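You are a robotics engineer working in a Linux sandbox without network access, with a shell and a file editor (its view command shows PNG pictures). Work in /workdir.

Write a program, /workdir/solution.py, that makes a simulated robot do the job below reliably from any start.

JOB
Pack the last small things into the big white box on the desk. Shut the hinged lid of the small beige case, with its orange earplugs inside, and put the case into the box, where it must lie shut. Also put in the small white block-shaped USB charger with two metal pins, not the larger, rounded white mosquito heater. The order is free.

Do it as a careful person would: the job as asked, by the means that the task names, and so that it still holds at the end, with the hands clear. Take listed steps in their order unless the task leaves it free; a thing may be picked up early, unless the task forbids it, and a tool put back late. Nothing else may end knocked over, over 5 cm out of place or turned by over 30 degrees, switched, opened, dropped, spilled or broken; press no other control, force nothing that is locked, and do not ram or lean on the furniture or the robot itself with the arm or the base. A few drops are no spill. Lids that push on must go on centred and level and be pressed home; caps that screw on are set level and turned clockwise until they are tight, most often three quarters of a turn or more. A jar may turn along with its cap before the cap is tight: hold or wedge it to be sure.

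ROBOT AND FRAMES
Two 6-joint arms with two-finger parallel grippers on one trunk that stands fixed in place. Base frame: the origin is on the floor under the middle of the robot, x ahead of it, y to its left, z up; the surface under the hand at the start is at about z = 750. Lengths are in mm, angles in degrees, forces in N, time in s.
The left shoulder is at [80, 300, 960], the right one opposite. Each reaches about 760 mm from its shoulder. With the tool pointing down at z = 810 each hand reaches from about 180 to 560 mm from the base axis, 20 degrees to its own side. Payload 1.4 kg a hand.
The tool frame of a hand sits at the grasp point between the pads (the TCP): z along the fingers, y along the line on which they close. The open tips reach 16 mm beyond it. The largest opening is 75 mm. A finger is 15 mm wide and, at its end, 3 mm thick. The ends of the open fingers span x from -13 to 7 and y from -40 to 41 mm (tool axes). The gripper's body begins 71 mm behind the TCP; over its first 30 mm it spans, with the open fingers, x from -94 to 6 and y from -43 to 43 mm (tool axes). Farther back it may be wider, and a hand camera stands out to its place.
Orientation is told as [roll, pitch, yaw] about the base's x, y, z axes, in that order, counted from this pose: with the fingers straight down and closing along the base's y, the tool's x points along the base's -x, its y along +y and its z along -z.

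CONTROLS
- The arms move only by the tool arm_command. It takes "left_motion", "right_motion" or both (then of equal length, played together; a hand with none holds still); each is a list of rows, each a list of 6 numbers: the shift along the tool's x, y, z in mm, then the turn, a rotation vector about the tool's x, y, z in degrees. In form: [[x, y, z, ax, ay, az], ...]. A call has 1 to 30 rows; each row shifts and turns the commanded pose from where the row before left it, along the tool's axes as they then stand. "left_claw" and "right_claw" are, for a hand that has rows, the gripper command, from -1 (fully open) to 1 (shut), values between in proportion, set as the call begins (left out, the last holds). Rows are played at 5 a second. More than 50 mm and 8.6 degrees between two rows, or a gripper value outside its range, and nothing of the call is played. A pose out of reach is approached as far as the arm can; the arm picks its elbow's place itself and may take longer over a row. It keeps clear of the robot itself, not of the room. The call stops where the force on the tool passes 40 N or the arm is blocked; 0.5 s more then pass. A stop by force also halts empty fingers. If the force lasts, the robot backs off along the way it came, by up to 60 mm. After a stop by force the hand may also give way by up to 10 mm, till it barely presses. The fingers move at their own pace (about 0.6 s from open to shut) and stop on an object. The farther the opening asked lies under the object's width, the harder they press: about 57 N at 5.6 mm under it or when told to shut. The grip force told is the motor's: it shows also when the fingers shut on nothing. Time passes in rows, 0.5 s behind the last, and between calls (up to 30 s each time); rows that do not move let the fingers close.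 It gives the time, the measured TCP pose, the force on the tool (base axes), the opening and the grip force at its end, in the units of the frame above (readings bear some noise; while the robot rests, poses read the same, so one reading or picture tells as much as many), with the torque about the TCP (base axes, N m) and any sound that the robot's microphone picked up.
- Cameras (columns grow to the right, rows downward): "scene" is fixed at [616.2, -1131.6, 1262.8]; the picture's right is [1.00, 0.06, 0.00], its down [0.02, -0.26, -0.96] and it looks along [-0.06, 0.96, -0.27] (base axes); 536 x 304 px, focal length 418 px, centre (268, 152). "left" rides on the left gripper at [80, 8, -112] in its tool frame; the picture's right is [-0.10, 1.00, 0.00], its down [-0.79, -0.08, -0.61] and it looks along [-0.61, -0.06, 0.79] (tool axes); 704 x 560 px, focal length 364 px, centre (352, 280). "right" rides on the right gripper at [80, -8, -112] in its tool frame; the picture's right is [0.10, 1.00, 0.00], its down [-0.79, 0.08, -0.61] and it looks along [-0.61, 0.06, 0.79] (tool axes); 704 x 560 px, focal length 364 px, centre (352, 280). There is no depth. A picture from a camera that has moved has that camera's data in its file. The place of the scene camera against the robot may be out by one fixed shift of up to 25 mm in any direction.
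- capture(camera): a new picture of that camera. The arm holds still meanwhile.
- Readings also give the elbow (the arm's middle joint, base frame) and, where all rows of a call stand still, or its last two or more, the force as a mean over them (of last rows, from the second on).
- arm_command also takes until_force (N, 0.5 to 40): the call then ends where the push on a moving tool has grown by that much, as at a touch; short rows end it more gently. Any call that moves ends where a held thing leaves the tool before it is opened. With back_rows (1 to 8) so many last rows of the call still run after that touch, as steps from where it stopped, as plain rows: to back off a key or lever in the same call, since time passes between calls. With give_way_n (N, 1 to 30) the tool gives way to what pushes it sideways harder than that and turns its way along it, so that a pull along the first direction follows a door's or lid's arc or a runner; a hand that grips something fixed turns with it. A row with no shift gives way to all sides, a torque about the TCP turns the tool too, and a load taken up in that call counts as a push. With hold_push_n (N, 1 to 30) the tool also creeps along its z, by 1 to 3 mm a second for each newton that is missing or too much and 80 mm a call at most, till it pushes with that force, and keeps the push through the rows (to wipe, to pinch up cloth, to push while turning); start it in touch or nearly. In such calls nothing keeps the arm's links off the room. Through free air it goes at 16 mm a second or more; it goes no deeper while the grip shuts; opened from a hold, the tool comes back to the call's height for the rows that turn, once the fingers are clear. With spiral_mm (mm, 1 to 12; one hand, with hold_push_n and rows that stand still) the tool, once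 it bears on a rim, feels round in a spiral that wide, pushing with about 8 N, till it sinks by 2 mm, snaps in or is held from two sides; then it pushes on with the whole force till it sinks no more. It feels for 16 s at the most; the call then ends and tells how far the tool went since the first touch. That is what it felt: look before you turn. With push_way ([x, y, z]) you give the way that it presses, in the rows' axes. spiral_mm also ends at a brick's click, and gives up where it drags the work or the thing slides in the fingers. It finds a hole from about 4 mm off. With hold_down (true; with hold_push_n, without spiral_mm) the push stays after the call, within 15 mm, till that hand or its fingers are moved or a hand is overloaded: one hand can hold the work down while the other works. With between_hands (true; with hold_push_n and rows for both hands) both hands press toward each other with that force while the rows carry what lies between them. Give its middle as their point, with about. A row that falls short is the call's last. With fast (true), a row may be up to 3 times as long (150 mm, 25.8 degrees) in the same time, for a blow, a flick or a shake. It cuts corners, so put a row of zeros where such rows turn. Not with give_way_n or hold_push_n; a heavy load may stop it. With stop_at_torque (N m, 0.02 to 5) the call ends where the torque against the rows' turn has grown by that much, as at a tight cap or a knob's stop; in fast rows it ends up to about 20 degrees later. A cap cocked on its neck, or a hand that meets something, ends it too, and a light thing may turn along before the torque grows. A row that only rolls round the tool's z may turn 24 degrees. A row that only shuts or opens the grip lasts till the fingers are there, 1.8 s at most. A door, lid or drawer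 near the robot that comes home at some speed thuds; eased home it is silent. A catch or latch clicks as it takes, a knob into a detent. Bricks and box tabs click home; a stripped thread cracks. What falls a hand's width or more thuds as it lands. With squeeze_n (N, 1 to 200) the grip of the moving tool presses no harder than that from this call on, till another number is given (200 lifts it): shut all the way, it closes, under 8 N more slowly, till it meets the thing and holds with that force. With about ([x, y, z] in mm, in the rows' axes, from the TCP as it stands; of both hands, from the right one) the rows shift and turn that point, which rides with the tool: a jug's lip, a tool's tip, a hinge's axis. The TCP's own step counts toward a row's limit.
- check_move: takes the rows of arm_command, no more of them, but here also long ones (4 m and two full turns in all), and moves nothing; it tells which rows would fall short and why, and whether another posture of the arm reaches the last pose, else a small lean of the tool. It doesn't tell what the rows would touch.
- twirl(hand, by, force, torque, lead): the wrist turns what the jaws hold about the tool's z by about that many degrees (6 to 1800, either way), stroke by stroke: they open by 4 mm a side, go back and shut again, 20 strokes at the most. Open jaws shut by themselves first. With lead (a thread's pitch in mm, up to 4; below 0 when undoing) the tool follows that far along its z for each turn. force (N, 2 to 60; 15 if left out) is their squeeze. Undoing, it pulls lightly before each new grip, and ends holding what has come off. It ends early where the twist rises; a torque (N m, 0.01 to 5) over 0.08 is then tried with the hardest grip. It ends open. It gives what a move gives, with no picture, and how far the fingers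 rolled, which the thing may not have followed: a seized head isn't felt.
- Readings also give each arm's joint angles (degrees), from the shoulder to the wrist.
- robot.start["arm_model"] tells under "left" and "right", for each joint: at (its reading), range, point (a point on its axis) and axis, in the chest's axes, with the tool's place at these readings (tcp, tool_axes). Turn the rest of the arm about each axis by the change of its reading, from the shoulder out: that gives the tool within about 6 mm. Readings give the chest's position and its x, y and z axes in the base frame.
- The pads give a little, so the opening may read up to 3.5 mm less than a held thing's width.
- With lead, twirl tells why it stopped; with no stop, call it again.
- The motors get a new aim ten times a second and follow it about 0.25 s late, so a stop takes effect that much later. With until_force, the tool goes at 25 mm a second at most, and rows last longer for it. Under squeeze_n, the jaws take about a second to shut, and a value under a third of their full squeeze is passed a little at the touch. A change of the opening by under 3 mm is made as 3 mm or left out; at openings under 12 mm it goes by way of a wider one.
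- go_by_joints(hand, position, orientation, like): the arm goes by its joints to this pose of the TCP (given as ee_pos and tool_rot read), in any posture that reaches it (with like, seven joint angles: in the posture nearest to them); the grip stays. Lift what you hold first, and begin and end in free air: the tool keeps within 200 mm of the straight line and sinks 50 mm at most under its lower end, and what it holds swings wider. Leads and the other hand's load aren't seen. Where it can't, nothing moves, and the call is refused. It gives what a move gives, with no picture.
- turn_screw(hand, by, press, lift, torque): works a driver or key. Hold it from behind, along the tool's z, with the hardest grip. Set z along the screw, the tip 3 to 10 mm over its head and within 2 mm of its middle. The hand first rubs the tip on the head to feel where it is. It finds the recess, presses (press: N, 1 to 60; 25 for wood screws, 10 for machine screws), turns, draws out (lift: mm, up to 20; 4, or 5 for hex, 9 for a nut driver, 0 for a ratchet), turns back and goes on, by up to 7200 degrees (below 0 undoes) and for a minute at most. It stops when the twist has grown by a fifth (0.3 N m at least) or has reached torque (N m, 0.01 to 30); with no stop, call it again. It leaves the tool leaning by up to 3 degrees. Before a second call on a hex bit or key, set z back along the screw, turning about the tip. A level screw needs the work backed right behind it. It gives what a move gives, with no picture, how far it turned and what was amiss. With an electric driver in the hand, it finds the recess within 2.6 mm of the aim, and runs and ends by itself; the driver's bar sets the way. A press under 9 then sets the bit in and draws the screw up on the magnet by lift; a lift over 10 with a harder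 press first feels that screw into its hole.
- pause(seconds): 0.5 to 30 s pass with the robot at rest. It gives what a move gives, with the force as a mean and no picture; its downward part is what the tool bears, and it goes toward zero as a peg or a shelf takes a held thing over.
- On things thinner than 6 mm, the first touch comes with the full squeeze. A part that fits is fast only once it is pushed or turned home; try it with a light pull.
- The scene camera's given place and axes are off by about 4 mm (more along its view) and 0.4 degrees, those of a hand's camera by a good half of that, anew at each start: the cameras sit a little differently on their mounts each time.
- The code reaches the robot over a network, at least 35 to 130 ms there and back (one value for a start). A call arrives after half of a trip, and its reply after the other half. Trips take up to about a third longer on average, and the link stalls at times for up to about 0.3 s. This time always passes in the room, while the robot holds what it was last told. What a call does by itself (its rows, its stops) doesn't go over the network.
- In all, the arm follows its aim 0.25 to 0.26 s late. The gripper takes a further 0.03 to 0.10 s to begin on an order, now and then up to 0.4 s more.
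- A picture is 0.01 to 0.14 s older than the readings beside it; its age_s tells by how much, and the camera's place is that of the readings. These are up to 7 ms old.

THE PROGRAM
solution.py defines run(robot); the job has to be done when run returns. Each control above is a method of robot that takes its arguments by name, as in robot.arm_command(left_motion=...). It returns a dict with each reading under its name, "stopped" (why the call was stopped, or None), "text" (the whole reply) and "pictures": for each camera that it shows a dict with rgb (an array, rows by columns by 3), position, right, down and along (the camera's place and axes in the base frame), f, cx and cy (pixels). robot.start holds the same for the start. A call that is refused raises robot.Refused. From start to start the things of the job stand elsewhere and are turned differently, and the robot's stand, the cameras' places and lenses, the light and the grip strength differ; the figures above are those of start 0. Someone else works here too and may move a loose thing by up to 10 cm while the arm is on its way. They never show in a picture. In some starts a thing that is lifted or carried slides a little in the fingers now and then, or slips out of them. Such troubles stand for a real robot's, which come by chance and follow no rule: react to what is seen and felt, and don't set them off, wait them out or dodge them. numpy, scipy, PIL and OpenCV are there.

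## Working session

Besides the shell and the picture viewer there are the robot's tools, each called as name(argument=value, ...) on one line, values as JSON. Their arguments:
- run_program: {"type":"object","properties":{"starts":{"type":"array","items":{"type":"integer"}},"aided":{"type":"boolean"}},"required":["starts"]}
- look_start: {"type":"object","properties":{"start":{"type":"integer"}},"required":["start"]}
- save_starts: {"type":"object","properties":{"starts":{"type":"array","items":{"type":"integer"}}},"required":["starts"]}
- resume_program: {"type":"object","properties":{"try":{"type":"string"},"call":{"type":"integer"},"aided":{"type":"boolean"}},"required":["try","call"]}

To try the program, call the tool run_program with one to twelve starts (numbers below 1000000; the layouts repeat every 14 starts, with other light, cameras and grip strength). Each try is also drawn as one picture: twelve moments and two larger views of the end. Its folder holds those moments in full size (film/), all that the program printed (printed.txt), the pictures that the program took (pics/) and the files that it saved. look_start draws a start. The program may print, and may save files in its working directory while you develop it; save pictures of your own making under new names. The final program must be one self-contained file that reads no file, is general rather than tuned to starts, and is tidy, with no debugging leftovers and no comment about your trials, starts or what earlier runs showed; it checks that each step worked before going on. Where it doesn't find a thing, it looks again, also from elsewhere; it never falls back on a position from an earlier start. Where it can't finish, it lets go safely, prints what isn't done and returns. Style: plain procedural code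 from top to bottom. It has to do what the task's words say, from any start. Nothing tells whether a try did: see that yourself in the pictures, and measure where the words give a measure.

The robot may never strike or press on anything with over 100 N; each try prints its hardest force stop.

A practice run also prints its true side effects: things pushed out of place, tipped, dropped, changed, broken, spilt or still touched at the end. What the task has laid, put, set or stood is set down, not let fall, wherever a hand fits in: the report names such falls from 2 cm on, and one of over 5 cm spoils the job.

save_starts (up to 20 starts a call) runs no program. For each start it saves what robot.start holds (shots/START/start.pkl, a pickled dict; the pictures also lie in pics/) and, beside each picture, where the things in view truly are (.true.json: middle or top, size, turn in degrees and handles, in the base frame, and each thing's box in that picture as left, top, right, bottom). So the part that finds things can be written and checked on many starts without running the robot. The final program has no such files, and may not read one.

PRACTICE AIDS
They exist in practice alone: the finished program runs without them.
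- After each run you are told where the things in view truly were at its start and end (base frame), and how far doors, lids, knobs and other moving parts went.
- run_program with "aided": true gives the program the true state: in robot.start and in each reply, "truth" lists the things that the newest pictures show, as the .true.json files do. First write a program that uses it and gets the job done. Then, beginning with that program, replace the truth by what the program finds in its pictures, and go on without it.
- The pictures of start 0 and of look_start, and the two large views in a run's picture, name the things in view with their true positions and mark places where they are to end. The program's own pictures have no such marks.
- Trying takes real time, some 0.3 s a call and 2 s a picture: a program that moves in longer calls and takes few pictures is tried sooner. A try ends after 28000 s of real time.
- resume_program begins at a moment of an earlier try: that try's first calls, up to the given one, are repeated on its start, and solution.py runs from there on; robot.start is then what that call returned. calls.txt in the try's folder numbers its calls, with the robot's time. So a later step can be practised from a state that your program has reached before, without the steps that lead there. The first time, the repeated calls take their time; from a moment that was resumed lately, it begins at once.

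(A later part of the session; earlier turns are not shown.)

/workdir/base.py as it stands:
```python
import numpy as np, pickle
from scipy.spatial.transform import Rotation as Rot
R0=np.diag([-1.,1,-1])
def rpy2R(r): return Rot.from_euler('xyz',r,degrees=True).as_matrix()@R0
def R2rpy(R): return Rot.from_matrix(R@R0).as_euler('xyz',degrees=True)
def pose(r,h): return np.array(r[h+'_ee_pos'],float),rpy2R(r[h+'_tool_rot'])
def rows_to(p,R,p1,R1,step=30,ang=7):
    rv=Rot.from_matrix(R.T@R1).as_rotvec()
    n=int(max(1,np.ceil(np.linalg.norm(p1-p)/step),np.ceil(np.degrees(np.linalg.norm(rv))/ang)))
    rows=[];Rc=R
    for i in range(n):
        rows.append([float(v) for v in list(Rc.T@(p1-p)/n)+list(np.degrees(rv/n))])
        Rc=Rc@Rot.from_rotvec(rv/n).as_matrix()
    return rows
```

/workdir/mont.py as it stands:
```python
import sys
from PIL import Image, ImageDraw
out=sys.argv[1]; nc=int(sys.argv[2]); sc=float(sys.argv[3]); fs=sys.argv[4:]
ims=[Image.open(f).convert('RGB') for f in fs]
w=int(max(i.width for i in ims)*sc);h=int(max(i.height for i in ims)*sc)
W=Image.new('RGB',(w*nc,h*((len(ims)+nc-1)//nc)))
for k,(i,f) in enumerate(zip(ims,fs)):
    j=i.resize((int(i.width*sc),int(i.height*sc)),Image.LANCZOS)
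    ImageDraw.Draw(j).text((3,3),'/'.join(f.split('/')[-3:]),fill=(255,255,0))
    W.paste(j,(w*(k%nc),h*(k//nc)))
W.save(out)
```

View /workdir/m.png

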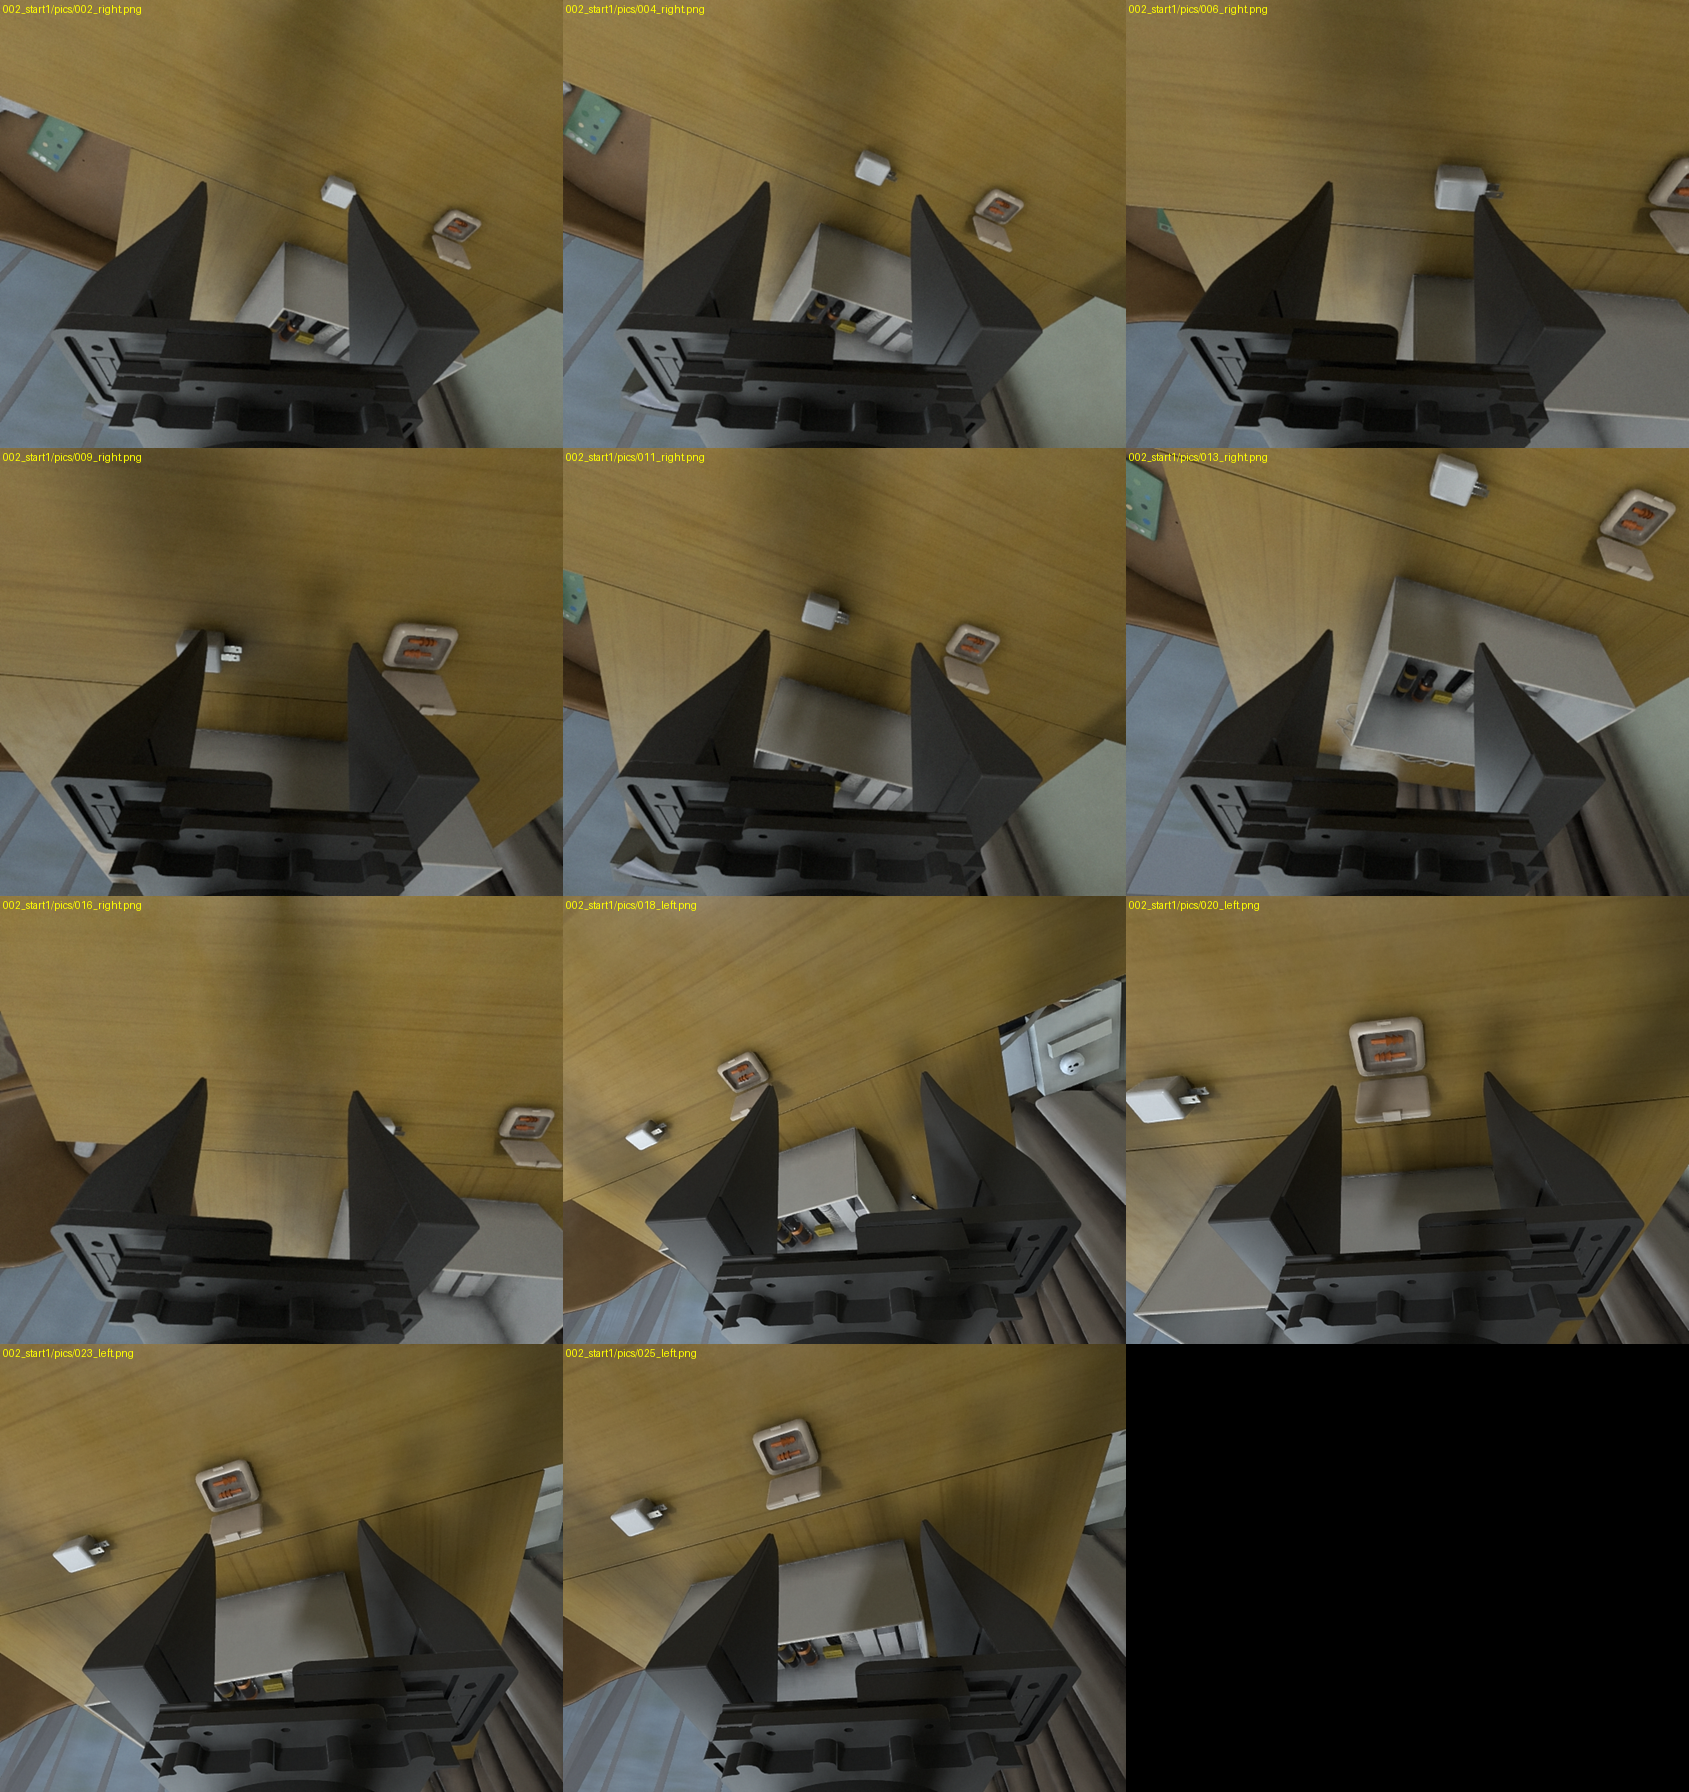

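```bash
cd /workdir; cat >> base.py <<'E'
JI=[0,1,3,4,5,6]
def rot(ax,deg):
    a=np.radians(deg);x,y,z=ax;K=np.array([[0,-z,y],[z,0,-x],[-y,x,0]])
    return np.eye(3)+np.sin(a)*K+(1-np.cos(a))*K@K
class Arm:
    def __init__(s,start,h):
        m=start['arm_model'][h];o=np.array(start['chest position'])
        s.at=np.array(m['at'])[JI];s.rng=np.array(m['range'])[JI]
        s.pt=np.array(m['point'])[JI]+o;s.ax=np.array(m['axis'])[JI];s.ax/=np.linalg.norm(s.ax,axis=1)[:,None]
        s.tcp=np.array(m['tcp'])+o;u,_,v=np.linalg.svd(np.array(m['tool_axes']).T);s.R=u@v
    def fk(s,q,full=False):
        R=np.eye(3);t=np.zeros(3);P=[];A=[]
        for i in range(6):
            P.append(R@s.pt[i]+t);A.append(R@s.ax[i])
            Q=rot(s.ax[i],q[i]-s.at[i])
            t=t+R@(s.pt[i]-Q@s.pt[i]);R=R@Q
        if full: return R@s.tcp+t,R@s.R,np.array(P),np.array(A)
        return R@s.tcp+t,R@s.R
    def ik(s,p,R,q=None):
        q=s.at.copy() if q is None else np.array(q,float)
        for it in range(80):
            p0,Rc,P,A=s.fk(q,True)
            e=np.r_[p-p0,200*Rot.from_matrix(R@Rc.T).as_rotvec()]
            if np.abs(e).max()<0.05: break
            J=np.r_[np.cross(A,p0-P).T,200*A.T]
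            d=np.degrees(np.linalg.solve(J.T@J+4*np.eye(6),J.T@e))
            q=q+d*min(1,15/np.abs(d).max())
            q=np.clip(q,s.rng[:,0],s.rng[:,1]); q[2]=max(q[2],15)
        return q,np.abs(e).max()
E
cat > t1.py <<'E'
from base import *
st=pickle.load(open('shots/1/start.pkl','rb'))
A={h:Arm(st,h) for h in('left','right')}
log=pickle.load(open('runs/002_start1/log.pkl','rb'))
np.set_printoptions(precision=1,suppress=True)
T={}
for h,p,rpy,r,c in log:
    q=np.array(r[h+'_joint angles'])[JI]
    p,R=A[h].fk(q); print(h,p-r[h+'_ee_pos'],R2rpy(R)-r[h+'_tool_rot'])
    for t in c['truth'] if isinstance(c['truth'],list) else c['truth']['things']: T[t['name']]=t
print(c['truth'])
import glob,json
for f in glob.glob('shots/*/pics/*.true.json'):
    s=int(f.split('/')[1])
    if s%14==0: continue
    for t in json.load(open(f))['things']: T[t['name']]=t
for n,t in T.items(): print(n,{k:v for k,v in t.items() if k not in('name','box')})
for q3 in [2,8,13.7,20,30]:
    p,R,P,Ax=A['right'].fk([0,80,q3,60,90,0],True);print(q3,np.linalg.norm(P[3]-P[1]))
E
python3 t1.py
```

```text
right [ 0.3 -0.3 -0.3] [ 0.  -0.1 -0.1]
right [ 0.   0.3 -0.6] [-0.1 -0.   0. ]
right [ 0.1 -0.2 -0.3] [-0.  0.  0.]
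right [ 0.   0.2 -0.2] [ 0. -0.  0.]
right [-0.2 -0.1 -0.6] [0.  0.1 0. ]
right [-0.1  0.5 -0.5] [ 0.1 -0.   0.1]
right [-0.1 -0.1 -0.4] [ 0.  -0.  -0.1]
left [-0.   0.1  0.1] [ 0.1 -0.  -0. ]
left [-0.2 -0.1 -0.5] [0. 0. 0.]
left [-0.4 -0.3 -0.5] [-0.  0.  0.]
left [ 0.4 -0.   0.3] [-0.  -0.1  0.1]
[{'name': 'earplug case lid', 'centre': [508.0, 50.0, 785.0], 'moves': 'turns', 'axis': [0.0, 1.0, 0.0], 'pivot': [501.0, 50.0, 765.0], 'now': 100.0, 'shut_open': [0.0, 115.0]}, {'name': 'beige earplug case', 'centre': [480.0, 50.0, 757.0], 'size': [52.0, 40.0, 15.0], 'yaw': -90.0, 'tilt': 0, 'foot_top_z': [750.0, 765.0]}, {'name': 'big white box', 'centre': [736.0, -13.0, 812.0], 'size': [303.0, 228.0, 125.0], 'yaw': -91.0, 'tilt': 0, 'foot_top_z': [750.0, 875.0]}, {'name': 'white usb charger', 'centre': [500.0, -130.0, 763.0], 'size': [26.0, 28.0, 52.0], 'yaw': -89.0, 'tilt': 90, 'foot_top_z': [750.0, 776.0]}, {'name': 'orange earplug', 'centre': [474.0, 50.0, 759.0], 'size': [8.0, 8.0, 24.0], 'yaw': 0.0, 'tilt': 90, 'foot_top_z': [755.0, 763.0]}, {'name': 'orange earplug', 'centre': [486.0, 50.0, 759.0], 'size': [8.0, 8.0, 24.0], 'yaw': -179.0, 'tilt': 90, 'foot_top_z': [755.0, 763.0]}, {'name': 'white carton of cotton pads', 'centre': [668.0, 122.0, 762.0], 'size': [26.0, 75.0, 19.0], 'yaw': -91.0, 'tilt': 0, 'foot_top_z': [753.0, 772.0]}, {'name': 'cap of the shampoo tube', 'centre': [722.0, 21.0, 767.0], 'size': [23.0, 23.0, 17.0], 'yaw': -92.0, 'tilt': 83, 'foot_top_z': [754.0, 779.0]}, {'name': 'flat white carton of floss', 'centre': [733.0, 121.0, 758.0], 'size': [26.0, 53.0, 10.0], 'yaw': -91.0, 'tilt': 0, 'foot_top_z': [753.0, 763.0]}, {'name': 'slim white toothbrush carton', 'centre': [739.0, 53.0, 762.0], 'size': [30.0, 216.0, 19.0], 'yaw': -91.0, 'tilt': 0, 'foot_top_z':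 [753.0, 772.0]}, {'name': 'black comb', 'centre': [726.0, -2.0, 755.0], 'size': [24.0, 188.0, 4.0], 'yaw': -95.0, 'tilt': 0, 'foot_top_z': [753.0, 757.0]}, {'name': 'white tube of shampoo', 'centre': [779.0, 19.0, 760.0], 'size': [32.0, 22.0, 113.0], 'yaw': -92.0, 'tilt': 83, 'foot_top_z': [742.0, 778.0]}, {'name': 'white carton of thread', 'centre': [806.0, 119.0, 762.0], 'size': [26.0, 86.0, 19.0], 'yaw': -91.0, 'tilt': 0, 'foot_top_z': [753.0, 772.0]}, {'name': 'white carton of cotton buds', 'centre': [813.0, 85.0, 765.0], 'size': [28.0, 66.0, 25.0], 'yaw': -91.0, 'tilt': 0, 'foot_top_z': [753.0, 778.0]}, {'name': 'cap of the hair oil bottle', 'centre': [776.0, -60.0, 765.0], 'size': [20.0, 20.0, 18.0], 'yaw': -92.0, 'tilt': 90, 'foot_top_z': [755.0, 775.0]}, {'name': 'broad white shoe cloth carton', 'centre': [735.0, -136.0, 762.0], 'size': [48.0, 216.0, 19.0], 'yaw': -91.0, 'tilt': 0, 'foot_top_z': [753.0, 772.0]}]
earplug case lid {'centre': [508.0, 50.0, 785.0], 'moves': 'turns', 'axis': [0.0, 1.0, 0.0], 'pivot': [501.0, 50.0, 765.0], 'now': 100.0, 'shut_open': [0.0, 115.0]}
beige earplug case {'centre': [480.0, 50.0, 757.0], 'size': [52.0, 40.0, 15.0], 'yaw': -90.0, 'tilt': 0, 'foot_top_z': [750.0, 765.0]}
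big white box {'centre': [736.0, -13.0, 812.0], 'size': [303.0, 228.0, 125.0], 'yaw': -91.0, 'tilt': 0, 'foot_top_z': [750.0, 875.0]}
white usb charger {'centre': [500.0, -130.0, 763.0], 'size': [26.0, 28.0, 52.0], 'yaw': -89.0, 'tilt': 90, 'foot_top_z': [750.0, 776.0]}
orange earplug {'centre': [486.0, 50.0, 759.0], 'size': [8.0, 8.0, 24.0], 'yaw': -179.0, 'tilt': 90, 'foot_top_z': [755.0, 763.0]}
white carton of cotton pads {'centre': [668.0, 122.0, 762.0], 'size': [26.0, 75.0, 19.0], 'yaw': -91.0, 'tilt': 0, 'foot_top_z': [753.0, 772.0]}
flat white carton of floss {'centre': [733.0, 121.0, 758.0], 'size': [26.0, 53.0, 10.0], 'yaw': -91.0, 'tilt': 0, 'foot_top_z': [753.0, 763.0]}
thick white supply flex {'centre': [614.0, 612.0, 738.0], 'corners': [[660.0, 362.0, 642.0], [615.0, 851.0, 930.0], [615.0, 851.0, 930.0], [660.0, 362.0, 642.0]], 'top_z': 930.0}
slim white toothbrush carton {'centre': [739.0, 53.0, 762.0], 'size': [30.0, 216.0, 19.0], 'yaw': -91.0, 'tilt': 0, 'foot_top_z': [753.0, 772.0]}
cap of the shampoo tube {'centre': [722.0, 21.0, 767.0], 'size': [23.0, 23.0, 17.0], 'yaw': -92.0, 'tilt': 83, 'foot_top_z': [754.0, 779.0]}
broad white shoe cloth carton {'centre': [735.0, -136.0, 762.0], 'size': [48.0, 216.0, 19.0], 'yaw': -91.0, 'tilt': 0, 'foot_top_z': [753.0, 772.0]}
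black comb {'centre': [726.0, -2.0, 755.0], 'size': [24.0, 188.0, 4.0], 'yaw': -95.0, 'tilt': 0, 'foot_top_z': [753.0, 757.0]}
cap of the hair oil bottle {'centre': [776.0, -60.0, 765.0], 'size': [20.0, 20.0, 18.0], 'yaw': -92.0, 'tilt': 90, 'foot_top_z': [755.0, 775.0]}
brown bottle of toner {'centre': [801.0, -96.0, 765.0], 'size': [24.0, 24.0, 66.0], 'yaw': 89.0, 'tilt': 90, 'foot_top_z': [753.0, 777.0]}
white tube of shampoo {'centre': [779.0, 19.0, 760.0], 'size': [32.0, 22.0, 113.0], 'yaw': -92.0, 'tilt': 83, 'foot_top_z': [742.0, 778.0]}
white carton of cotton buds {'centre': [813.0, 85.0, 765.0], 'size': [28.0, 66.0, 25.0], 'yaw': -91.0, 'tilt': 0, 'foot_top_z': [753.0, 778.0]}
white carton of thread {'centre': [806.0, 119.0, 762.0], 'size': [26.0, 86.0, 19.0], 'yaw': -91.0, 'tilt': 0, 'foot_top_z': [753.0, 772.0]}
brown bottle of hair oil {'centre': [808.0, -61.0, 765.0], 'size': [24.0, 24.0, 66.0], 'yaw': -92.0, 'tilt': 90, 'foot_top_z': [753.0, 777.0]}
cap of the toner bottle {'centre': [833.0, -96.0, 765.0], 'size': [20.0, 20.0, 18.0], 'yaw': 89.0, 'tilt': 90, 'foot_top_z': [755.0, 775.0]}
output plug of pack one {'centre': [829.0, 178.0, 755.0], 'size': [9.0, 9.0, 40.0], 'yaw': 110.0, 'tilt': 90, 'foot_top_z': [750.0, 759.0]}
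flat usb plug of the cream cable {'centre': [872.0, 23.0, 754.0], 'size': [16.0, 8.0, 39.0], 'yaw': 164.0, 'tilt': 90, 'foot_top_z': [750.0, 758.0]}
charging jack of pack one {'centre': [848.0, 221.0, 756.0], 'size': [11.0, 11.0, 35.0], 'yaw': -78.0, 'tilt': 90, 'foot_top_z': [750.0, 761.0]}
cap of the body lotion tube {'centre': [637.0, -95.0, 767.0], 'size': [23.0, 23.0, 17.0], 'yaw': -91.0, 'tilt': 83, 'foot_top_z': [754.0, 779.0]}
white tube of body lotion {'centre': [690.0, -95.0, 760.0], 'size': [32.0, 22.0, 105.0], 'yaw': -91.0, 'tilt': 83, 'foot_top_z': [742.0, 778.0]}
pale pouch with a shower cap {'centre': [686.0, -49.0, 759.0], 'corners': [[742.0, -80.0, 760.0], [744.0, -22.0, 758.0], [630.0, -19.0, 759.0], [628.0, -77.0, 760.0]], 'top_z': 766.0}
2 513.4947555818985
8 515.5594936788182
13.7 516.2128379149196
20 515.4500927963326
30 511.0453376898634
```

```bash
cd /workdir; cat base.py > solution.py; cat >> solution.py <<'E'
def run(robot):
    np.set_printoptions(precision=1,suppress=True)
    log=[]
    r=robot.start
    A={h:Arm(r,h) for h in('left','right')}
    cmd={h:pose(r,h) for h in('left','right')}
    def go(h,p,rpy,claw=None,step=30,**k):
        p=np.array(p,float);R=rpy2R(rpy)
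        q,e=A[h].ik(p,R)
        rows=rows_to(*cmd[h],p,R,step)
        kw={h+'_motion':rows}
        if claw is not None: kw[h+'_claw']=claw
        r=robot.arm_command(**kw,**k)
        cmd[h]=(p,R)
        if r['stopped']: cmd[h]=pose(r,h)
        print('GO',h,p,rpy,'ik %.1f'%e,'->',r[h+'_ee_pos'],r[h+'_tool_rot'],r[h+'_wrist_force'],r['stopped'],r['time_s'])
        return r
    go('right',[420,-300,880],[0,0,0],1)
    for i in range(8): go('right',[420,-300,879-i],[0,0,0])
    for i in range(8): go('right',[421+i,-300,872],[0,0,0])
    go('right',[520,-350,880],[0,-40,0])
    robot.capture(camera='scene')
    go('right',[580,-350,850],[0,-75,0])
    robot.capture(camera='scene')
    r=go('right',[580,-350,765],[0,-75,0],step=4,until_force=6)
    print(r['text'])
    robot.capture(camera='scene')
    p=cmd['right'][0]
    go('right',p+[0,0,80],[0,-75,0])
    go('right',[480,-450,950],[0,-10,0])
    robot.capture(camera='scene')
    go('right',[480,-450,950],[0,-10,90],-1)
    robot.capture(camera='scene')
    go('right',[480,-450,950],[0,-10,0],-1)
    go('right',[480,-450,950],[0,-10,-90],1)
    robot.capture(camera='scene')
E
```

```text
(no output)
```

run_program(starts=[4], aided=true)

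```text
start 4: the program ran to its end; ended at 35 s after 31 calls; force stops 0; side effects: none; picture: runs/003_start4/film.png
truly, at the start (base frame, mm): earplug case lid middle [508.0, 50.0, 785.0], turned to 100.0 degrees (shut 0.0, open 115.0); beige earplug case middle [480.0, 50.0, 757.0], turned -90.0 degrees; big white box middle [736.0, -13.0, 812.0], turned -91.0 degrees; white usb charger middle [500.0, -130.0, 763.0], turned -89.0 degrees; orange earplug middle [474.0, 50.0, 759.0], turned 0.0 degrees; orange earplug middle [486.0, 50.0, 759.0], turned -179.0 degrees; white carton of cotton pads middle [668.0, 122.0, 762.0], turned -91.0 degrees; thick white supply flex middle [614.0, 612.0, 738.0]
truly, at the end (base frame, mm): earplug case lid middle [508.0, 50.0, 785.0], turned to 100.0 degrees (shut 0.0, open 115.0); beige earplug case middle [480.0, 50.0, 757.0], turned -90.0 degrees; big white box middle [736.0, -13.0, 812.0], turned -91.0 degrees; white usb charger middle [500.0, -130.0, 763.0], turned -89.0 degrees; orange earplug middle [474.0, 50.0, 759.0], turned 0.0 degrees; orange earplug middle [486.0, 50.0, 759.0], turned -179.0 degrees; white carton of cotton pads middle [668.0, 122.0, 762.0], turned -91.0 degrees; thick white supply flex middle [614.0, 612.0, 738.0]
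truly, parts that move: earplug case lid turns from 0 (shut) to 115 (open) degrees: 100 at the start, 100 to 100 on the way, 100 at the end
O right [ 425. -300.  872.] [0, 0, 0] ik 0.0 -> [424.5, -299.4, 873.8] [-0.1, -0.2, 0.2] [-5.0, 0.9, -0.8] None 11.5
GO right [ 426. -300.  872.] [0, 0, 0] ik 0.0 -> [424.9, -299.4, 873.6] [-0.1, -0.2, 0.2] [-4.1, 0.1, -0.8] None 12.3
GO right [ 427. -300.  872.] [0, 0, 0] ik 0.0 -> [426.2, -299.4, 873.5] [-0.1, -0.1, 0.2] [-7.9, 1.0, -1.9] None 13.1
GO right [ 428. -300.  872.] [0, 0, 0] ik 0.0 -> [427.4, -299.2, 873.3] [-0.1, -0.1, 0.2] [-5.7, 0.0, -0.5] None 13.9
GO right [ 520. -350.  880.] [0, -40, 0] ik 0.0 -> [520.9, -348.8, 877.1] [0.0, -39.3, 0.0] [6.1, -0.7, -0.1] None 15.7
GO right [ 580. -350.  850.] [0, -75, 0] ik 0.0 -> [581.9, -349.2, 855.3] [-1.3, -75.4, 1.2] [0.6, 0.9, 2.2] None 17.6
GO right [ 580. -350.  765.] [0, -75, 0] ik 0.0 -> [578.2, -348.6, 812.9] [-0.8, -74.7, 0.8] [-2.4, 0.9, 0.8] stopped in row 12 (right hand): the force on the tool changed by as much as was asked; the commanded pose now lies on the row's line, as far along as the tool got 20.7
time_s: 20.7
left_ee_pos: [397.7, 297.2, 885.2]
left_tool_rot: [-0.4, -0.2, -0.6]
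left_wrist_force: [0.3, 0.1, 0.0]
left_ft_torque: [0.01, 0.02, 0.01]
left_grip_width: 75.1
left_grip_force: 0.1
left_joint angles: [0.4, 26.7, 0.0, 93.2, 59.9, 89.6, -0.3]
left_elbow: [198.8, 299.1, 1196.1]
right_ee_pos: [578.2, -348.6, 812.9]
right_tool_rot: [-0.8, -74.7, 0.8]
right_wrist_force: [-2.4, 0.9, 0.8]
right_ft_torque: [0.0, 0.06, -0.04]
right_grip_width: 0.0
right_grip_force: 44.1
right_joint angles: [-7.5, 43.7, 0.0, 127.0, -65.3, 82.8, -2.2]
right_elbow: [261.0, -325.9, 1151.1]
right joints allow a turn about the tool's z of: [120.0, -110.0]
chest position: [0.1, 0.0, 960.0]
chest axes: [[1.0, 0.0, 0.0], [0.0, 1.0, 0.0], [0.0, 0.0, 1.0]]
stopped in row 12 (right hand): the force on the tool changed by as much as was asked; the commanded pose now lies on the row's line, as far along as the tool got
GO right [ 578.2 -348.6  892.9] [0, -75, 0] ik 0.0 -> [577.9, -349.0, 884.4] [0.8, -74.4, -0.7] [2.5, 0.5, -4.0] None 22.0
GO right [ 480. -450.  950.] [0, -10, 0] ik 0.0 -> [480.3, -448.9, 950.1] [0.4, -10.5, 0.0] [-5.3, 2.8, -3.5] None 24.6
GO right [ 480. -450.  950.] [0, -10, 90] ik 0.4 -> [482.9, -451.7, 945.0] [-0.4, -10.3, 89.8] [5.0, -1.7, 1.1] None 27.9
GO right [ 480. -450.  950.] [0, -10, 0] ik 0.0 -> [482.0, -448.5, 949.2] [0.4, -10.5, 0.5] [1.0, -0.7, 2.5] None 31.2
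GO right [ 480. -450.  950.] [0, -10, -90] ik 0.0 -> [481.2, -448.6, 946.8] [0.0, -9.3, -89.2] [-8.2, 3.1, -3.0] None 34.4
```

```bash
cd /workdir; head -14 runs/003_start4/printed.txt; python3 mont.py m.png 2 1.6 $(ls runs/003_start4/pics/*_scene.png | tail -6)
```

```text
GO right [ 420. -300.  880.] [0, 0, 0] ik 0.0 -> [419.3, -298.9, 881.5] [0.0, -0.3, 0.2] [-3.0, 1.4, -0.6] None 1.3
GO right [ 420. -300.  879.] [0, 0, 0] ik 0.0 -> [419.4, -299.0, 881.0] [0.0, -0.3, 0.2] [-3.9, 0.3, 0.2] None 2.1
GO right [ 420. -300.  878.] [0, 0, 0] ik 0.0 -> [419.3, -299.3, 880.7] [0.0, -0.2, 0.2] [-3.7, 1.7, -0.2] None 2.9
GO right [ 420. -300.  877.] [0, 0, 0] ik 0.0 -> [420.0, -299.3, 880.1] [0.0, -0.4, 0.2] [-3.8, 0.7, 1.7] None 3.6
GO right [ 420. -300.  876.] [0, 0, 0] ik 0.0 -> [419.9, -299.2, 879.7] [-0.1, -0.3, 0.3] [-3.2, 0.6, 0.8] None 4.4
GO right [ 420. -300.  875.] [0, 0, 0] ik 0.0 -> [420.3, -299.4, 879.0] [-0.1, -0.3, 0.3] [-1.5, 0.4, 1.1] None 5.2
GO right [ 420. -300.  874.] [0, 0, 0] ik 0.0 -> [420.9, -299.3, 879.0] [-0.1, -0.5, 0.3] [0.2, -0.2, 1.3] None 6.0
GO right [ 420. -300.  873.] [0, 0, 0] ik 0.0 -> [421.2, -299.3, 877.6] [-0.1, -0.4, 0.3] [-0.6, 1.2, 0.8] None 6.8
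GO right [ 420. -300.  872.] [0, 0, 0] ik 0.0 -> [421.1, -299.2, 876.0] [-0.1, -0.5, 0.2] [0.7, 0.5, 1.3] None 7.6
GO right [ 421. -300.  872.] [0, 0, 0] ik 0.0 -> [420.7, -299.5, 874.4] [-0.1, -0.1, 0.2] [-3.2, 0.4, 0.3] None 8.4
GO right [ 422. -300.  872.] [0, 0, 0] ik 0.0 -> [420.6, -299.3, 873.6] [-0.1, 0.0, 0.2] [-3.7, -0.2, 0.4] None 9.2
GO right [ 423. -300.  872.] [0, 0, 0] ik 0.0 -> [421.1, -299.3, 873.3] [-0.1, 0.0, 0.2] [-4.7, 0.4, 0.0] None 9.9
GO right [ 424. -300.  872.] [0, 0, 0] ik 0.0 -> [422.8, -299.5, 873.1] [-0.1, -0.1, 0.3] [-5.6, 0.3, -0.5] None 10.7
GO right [ 425. -300.  872.] [0, 0, 0] ik 0.0 -> [424.5, -299.4, 873.8] [-0.1, -0.2, 0.2] [-5.0, 0.9, -0.8] None 11.5
```

View /workdir/m.png

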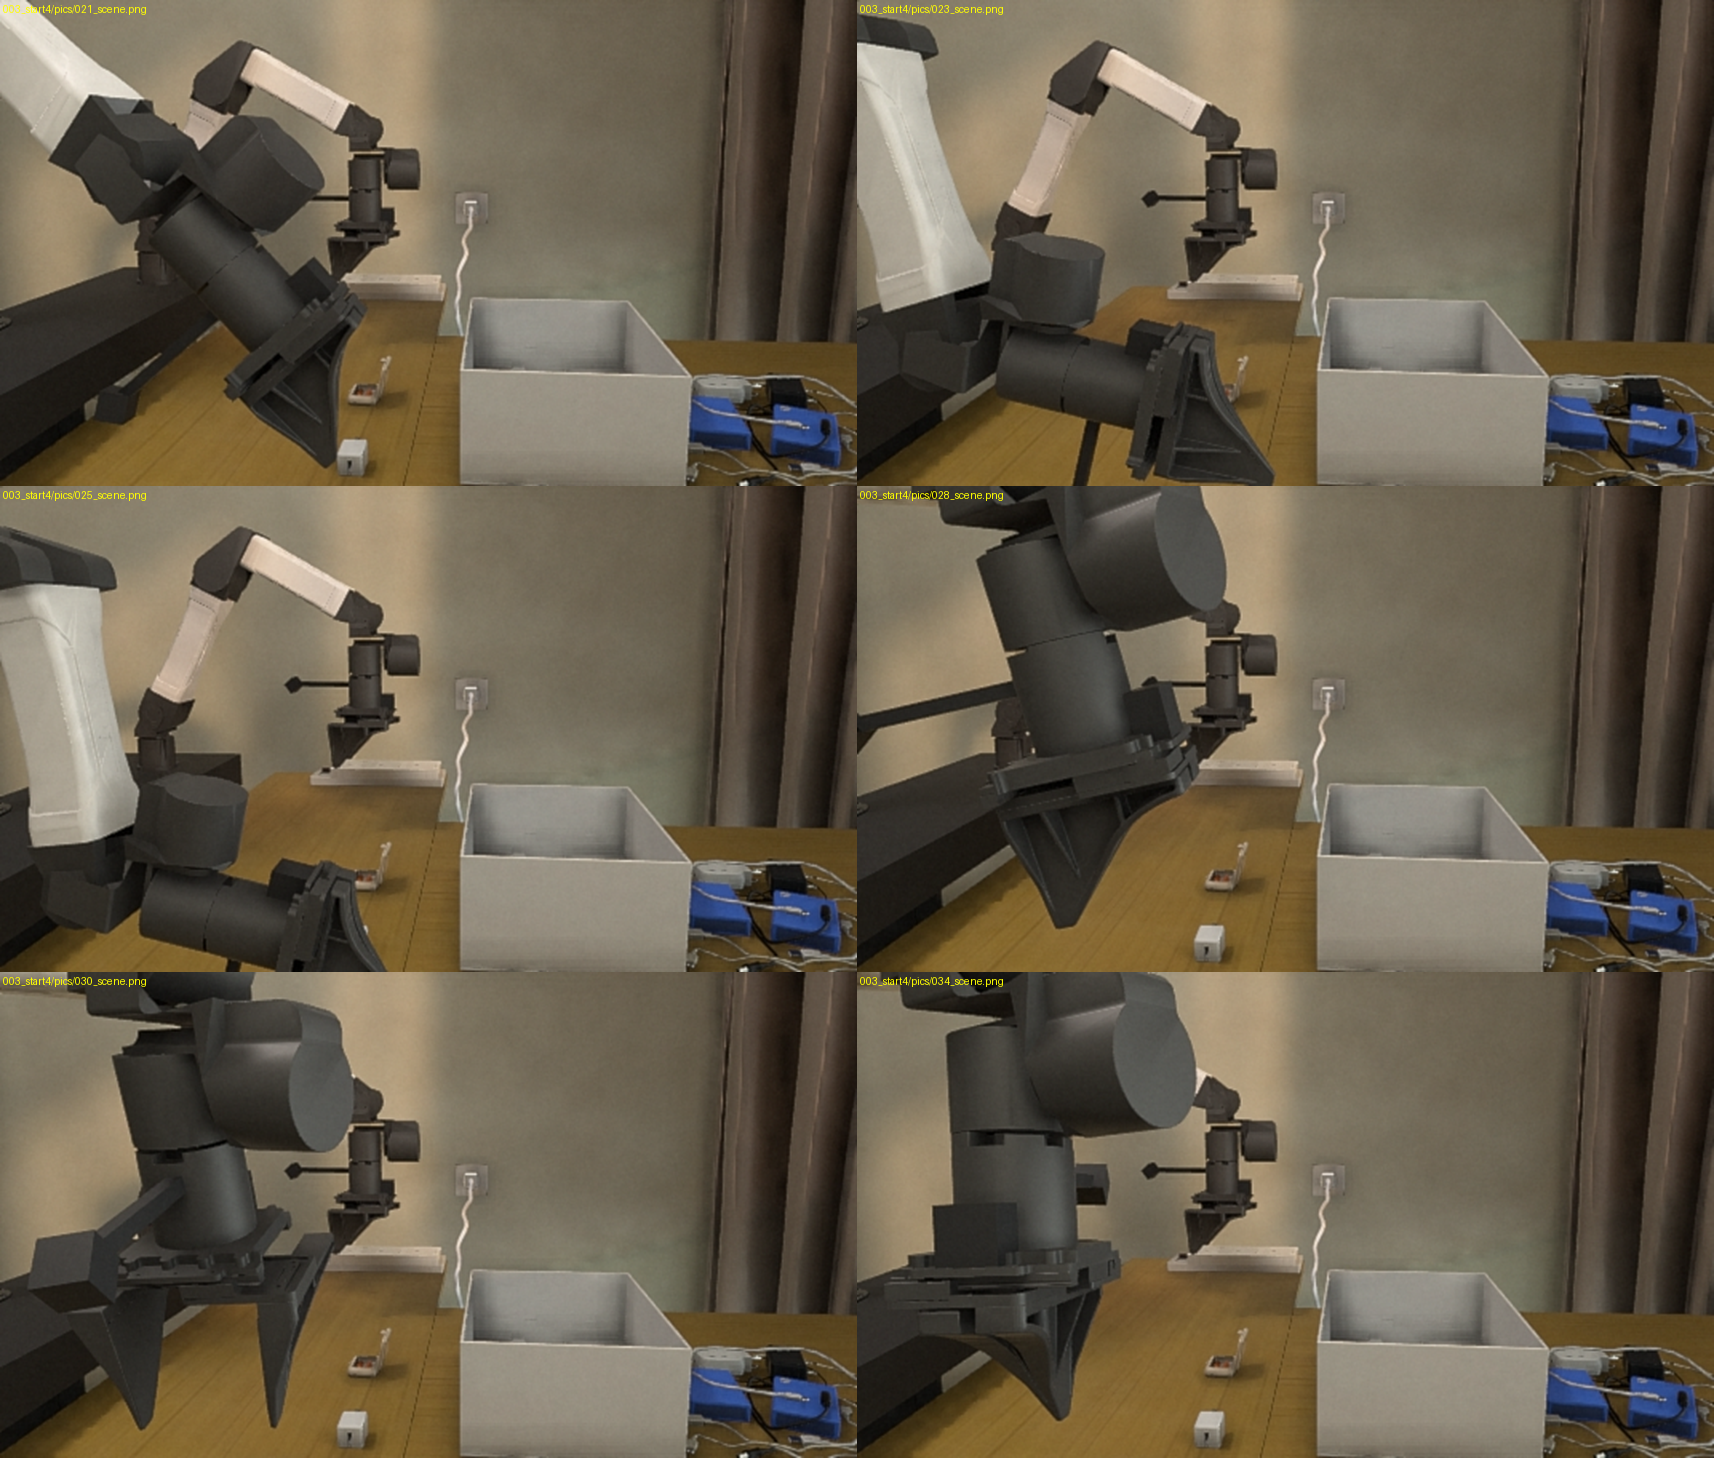

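```bash
cd /workdir; cat > opt1.py <<'E'
from base import *
from scipy.optimize import minimize
import sys
st=pickle.load(open('shots/1/start.pkl','rb'))
A={h:Arm(st,h) for h in('left','right')}
np.set_printoptions(precision=1,suppress=True,linewidth=200)
def spheres(h,w,cam=True):
    s=8 if h=='left' else -8
    S=[]
    for z in np.arange(-95,-200,-5): S.append((-44,0,z,29))
    for x in np.linspace(-84,-4,5):
        for y in np.linspace(-35,35,8): S.append((x,y,-79,10))
    for sg in(-1,1):
        for t in np.linspace(0,1,7):
            S.append((-3-12*t,sg*(w/2+2+8*t),10-70*t,4+7*t))
            S.append((-3-45*t,sg*(w/2+2+8*t),10-70*t,4+7*t))
    if cam:
        for x in np.arange(-15,85,5): S.append((x,s*(x+44)/124,-118,6))
        S.append((86,s,-120,17))
    return np.array(S,float)
def clear(P,r,c,yaw=-1):
    L=(P-np.r_[c,0])@rot([0,0,1],yaw)
    a=np.abs(L[:,:2])-[114-1.5,151.5-1.5]
    out=np.linalg.norm(np.maximum(a,0),axis=1)+np.minimum(a.max(1),0)
    d=np.hypot(np.maximum(np.abs(out)-1.5,0),np.maximum(L[:,2]-875,0))
    return d-r
rng=np.random.default_rng(0)
def solve(h,c,beta,m,cam,q3min=24,w=45):
    S=spheres(h,w,cam);a=A[h]
    def cons(q):
        p,R=a.fk(q)
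        L=(p-np.r_[c,0])@rot([0,0,1],-1)
        return np.r_[clear(S[:,:3]@R.T+p,S[:,3],c)-m,111-30-abs(L[0]),148-30-abs(L[1]),100*(np.sin(np.radians(beta))-R[2,1]),100*(np.sin(np.radians(beta))+R[2,1])]
    res=[]
    for k in range(30):
        q0=np.array([rng.uniform(12,30),rng.uniform(70,82),q3min,rng.uniform(20,60),rng.uniform(40,140),rng.uniform(-115,115)])
        b=[tuple(x) for x in a.rng];b[2]=(q3min,100)
        r=minimize(lambda q:a.fk(q)[0][2]/10,q0,method='SLSQP',bounds=b,constraints={'type':'ineq','fun':cons},options={'maxiter':100})
        if cons(r.x).min()>-0.3: res.append((r.fun*10,r.x))
    res.sort(key=lambda x:x[0]);last=None;n=0
    for z,q in res:
        if last is not None and any(np.abs(q-l).max()<15 for l in last): continue
        last=(last or [])+[q];p,R=a.fk(q)
        print(h,c,'beta',beta,'m',m,'cam',cam,'q',q,'p',p,'rpy',R2rpy(R));n+=1
        if n>1:break
if __name__=='__main__':
  for c in([736,-13],[736,-63]):
    for cam in(True,False):
        for beta in(2,20,60):
            solve('right',c,beta,3,cam)
  solve('left',[736,-13],2,3,True);solve('left',[736,-13],60,3,True)
E
time python3 opt1.py
```

```text
right [736, -13] beta 2 m 3 cam True q [ 18.7  80.7  24.   35.7 101.3  16.4] p [ 685.  -109.6  786.9] rpy [  2.6 -40.9  -2.7]
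right [736, -13] beta 2 m 3 cam True q [  27.6   73.6   24.    63.9  123.3 -118. ] p [ 653.  -129.6  885.5] rpy [ -2.5  37.4 139.2]
right [736, -13] beta 20 m 3 cam True q [18.2 80.7 24.  35.7 97.3 18.9] p [ 683.8 -102.6  786.6] rpy [  8.5 -39.4  -6.4]
right [736, -13] beta 20 m 3 cam True q [ 11.5  71.4  24.   60.7  88.  118. ] p [ 673.8 -129.9  870.2] rpy [  20.5   12.6 -103.8]
right [736, -13] beta 60 m 3 cam True q [18.2 80.7 24.  35.7 97.3 18.9] p [ 683.8 -102.6  786.6] rpy [  8.5 -39.4  -6.4]
right [736, -13] beta 60 m 3 cam True q [ 16.2  82.1  24.   32.2  81.5 -74.4] p [ 725.1 -124.4  795.2] rpy [-39.6 -16.6  99.9]
right [736, -13] beta 2 m 3 cam False q [16.2 84.3 24.  23.3 81.8 -4.6] p [711.1 -89.7 774.2] rpy [  3.  -48.8  23.1]
right [736, -13] beta 2 m 3 cam False q [ 19.2  75.7  24.   46.  101.7  16.5] p [ 659.9 -114.2  821.3] rpy [ -0. -36.  -1.]
right [736, -13] beta 20 m 3 cam False q [15.5 84.7 24.  22.4 82.9 11.4] p [712.5 -89.  773.3] rpy [ 19.3 -46.3  -1. ]
right [736, -13] beta 20 m 3 cam False q [ 19.2  75.7  24.   46.  101.7  16.5] p [ 659.9 -114.2  821.3] rpy [ -0. -36.  -1.]
right [736, -13] beta 60 m 3 cam False q [15.5 84.7 24.  22.4 82.9 11.4] p [712.5 -89.  773.3] rpy [ 19.3 -46.3  -1. ]
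right [736, -13] beta 60 m 3 cam False q [ 19.2  75.7  24.   46.  101.7  16.5] p [ 659.9 -114.2  821.3] rpy [  0. -36.  -1.]
right [736, -63] beta 2 m 3 cam True q [13.7 80.  24.  41.1 96.9 13.2] p [ 678.8 -159.4  783. ] rpy [  2.5 -35.4  -2.4]
right [736, -63] beta 2 m 3 cam True q [  22.7   73.9   24.    63.8  122.8 -118. ] p [ 665.2 -179.8  881.9] rpy [ -2.5  37.  134.5]
right [736, -63] beta 20 m 3 cam True q [13.6 80.  24.  41.1 96.  13.6] p [ 678.6 -157.9  783. ] rpy [  3.6 -35.2  -3.1]
right [736, -63] beta 20 m 3 cam True q [  7.6  72.2  24.   60.6  89.1 118. ] p [ 684.  -175.4  861.7] rpy [  20.4   11.4 -108.2]
right [736, -63] beta 60 m 3 cam True q [13.6 80.  24.  41.1 96.  13.6] p [ 678.6 -157.9  783. ] rpy [  3.6 -35.2  -3.1]
right [736, -63] beta 60 m 3 cam True q [ 12.3  81.   24.   40.   82.2 -72.8] p [ 711.6 -177.6  788. ] rpy [-32.4 -16.   92.2]
right [736, -63] beta 2 m 3 cam False q [11.9 84.7 24.  26.3 83.2 -4. ] p [ 714.5 -144.7  761.9] rpy [  2.8 -45.3  17.5]
right [736, -63] beta 2 m 3 cam False q [14.1 75.2 24.  50.6 97.7 13. ] p [ 655.1 -163.8  818. ] rpy [  0.  -31.1  -1. ]
right [736, -63] beta 20 m 3 cam False q [11.5 84.6 24.  27.3 84.8  9.2] p [ 711.6 -145.3  761.3] rpy [ 13.8 -42.6  -1. ]
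right [736, -63] beta 20 m 3 cam False q [14.1 75.2 24.  50.6 97.7 13. ] p [ 655.2 -163.8  818. ] rpy [ -0.  -31.1  -1. ]
right [736, -63] beta 60 m 3 cam False q [11.5 84.6 24.  27.3 84.8  9.2] p [ 711.6 -145.3  761.3] rpy [ 13.8 -42.6  -1. ]
right [736, -63] beta 60 m 3 cam False q [14.1 75.2 24.  50.6 97.7 13. ] p [ 655.2 -163.8  818. ] rpy [  0.  -31.1  -1. ]
left [736, -13] beta 2 m 3 cam True q [ 21.2  76.2  24.   42.  102.7  15.9] p [666.7  91.  823.8] rpy [ -0.  -39.6  -1. ]
left [736, -13] beta 2 m 3 cam True q [-148.   -86.3   24.   -80.2   70.7   22.7] p [655.4  11.9 883.3] rpy [ -0.5  41.5 177.2]
left [736, -13] beta 60 m 3 cam True q [19.8 81.3 24.  30.9 95.1 20.9] p [690.4  72.4 790.5] rpy [-14.6 -42.    8.8]
left [736, -13] beta 60 m 3 cam True q [ 17.4  75.5  24.   42.4  77.8 -76.9] p [702.1 105.6 845. ] rpy [  36.2  -17.6 -104.3]
real	0m36.509s
user	0m36.583s
sys	0m0.072s
```

```bash
cd /workdir; cat > t2.py <<'E'
from base import *
import cv2
np.set_printoptions(precision=1,suppress=True,linewidth=200)
log=pickle.load(open('runs/002_start1/log.pkl','rb'))
def proj(c,P):
    M=np.array([c['right'],c['down'],c['along']]);L=(np.array(P,float)-c['position'])@M.T
    return L[...,:2]/L[...,2:]*c['f']+[c['cx'],c['cy']]
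for k,(h,p,rpy,r,c) in enumerate(log):
    cam=c['pictures'][h]
    s=''
    for t in c['truth']:
        if 'box' in t and t['name'] in('orange earplug','white usb charger'):
            b=np.array(t['box']);s+=' %s %s'%(t['name'][:6],(b[:2]+b[2:])/2-proj(cam,t['centre']))
    print(h,r[h+'_ee_pos'],s)
    p,R=pose(r,h);M=np.array([cam['right'],cam['down'],cam['along']])
    if k in(0,7):print(R.T@(cam['position']-p),np.round(M@R,4).tolist())
a=cv2.imread('runs/002_start1/pics/020_left.png');b=cv2.imread('runs/002_start1/pics/009_right.png')
o=np.vstack([np.hstack([cv2.resize(a[140:300,270:430],None,fx=4,fy=4,interpolation=cv2.INTER_CUBIC),cv2.resize(b[195:355,440:600],None,fx=4,fy=4,interpolation=cv2.INTER_CUBIC)]),
np.hstack([cv2.resize(a[200:300,0:160],None,fx=4,fy=4,interpolation=cv2.INTER_CUBIC),cv2.resize(cv2.imread('runs/002_start1/pics/013_right.png')[0:100,340:500],None,fx=4,fy=4,interpolation=cv2.INTER_CUBIC)])])
cv2.imwrite('m.png',o)
E
python3 t2.py
```

```text
right [420.9, -250.7, 981.9] 
[  78.6   -7.3 -112.1] [[0.0958, 0.9953, -0.0005], [-0.7873, 0.0754, -0.612], [-0.6091, 0.0591, 0.7909]]
right [434.9, -201.4, 981.2] 
right [466.6, -181.8, 854.2] 
right [433.2, -72.2, 860.6] 
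right [431.0, -129.8, 954.9] 
right [520.4, -168.4, 975.6] 
right [365.5, -262.8, 970.8] 
left [444.9, 206.6, 973.5] 
[  79.4    7.3 -112.2] [[-0.1004, 0.995, -0.0016], [-0.7871, -0.0805, -0.6116], [-0.6087, -0.0602, 0.7912]]
left [471.5, 57.3, 857.7] 
left [461.7, 108.1, 922.0] 
left [480.2, 106.4, 937.7] 
```

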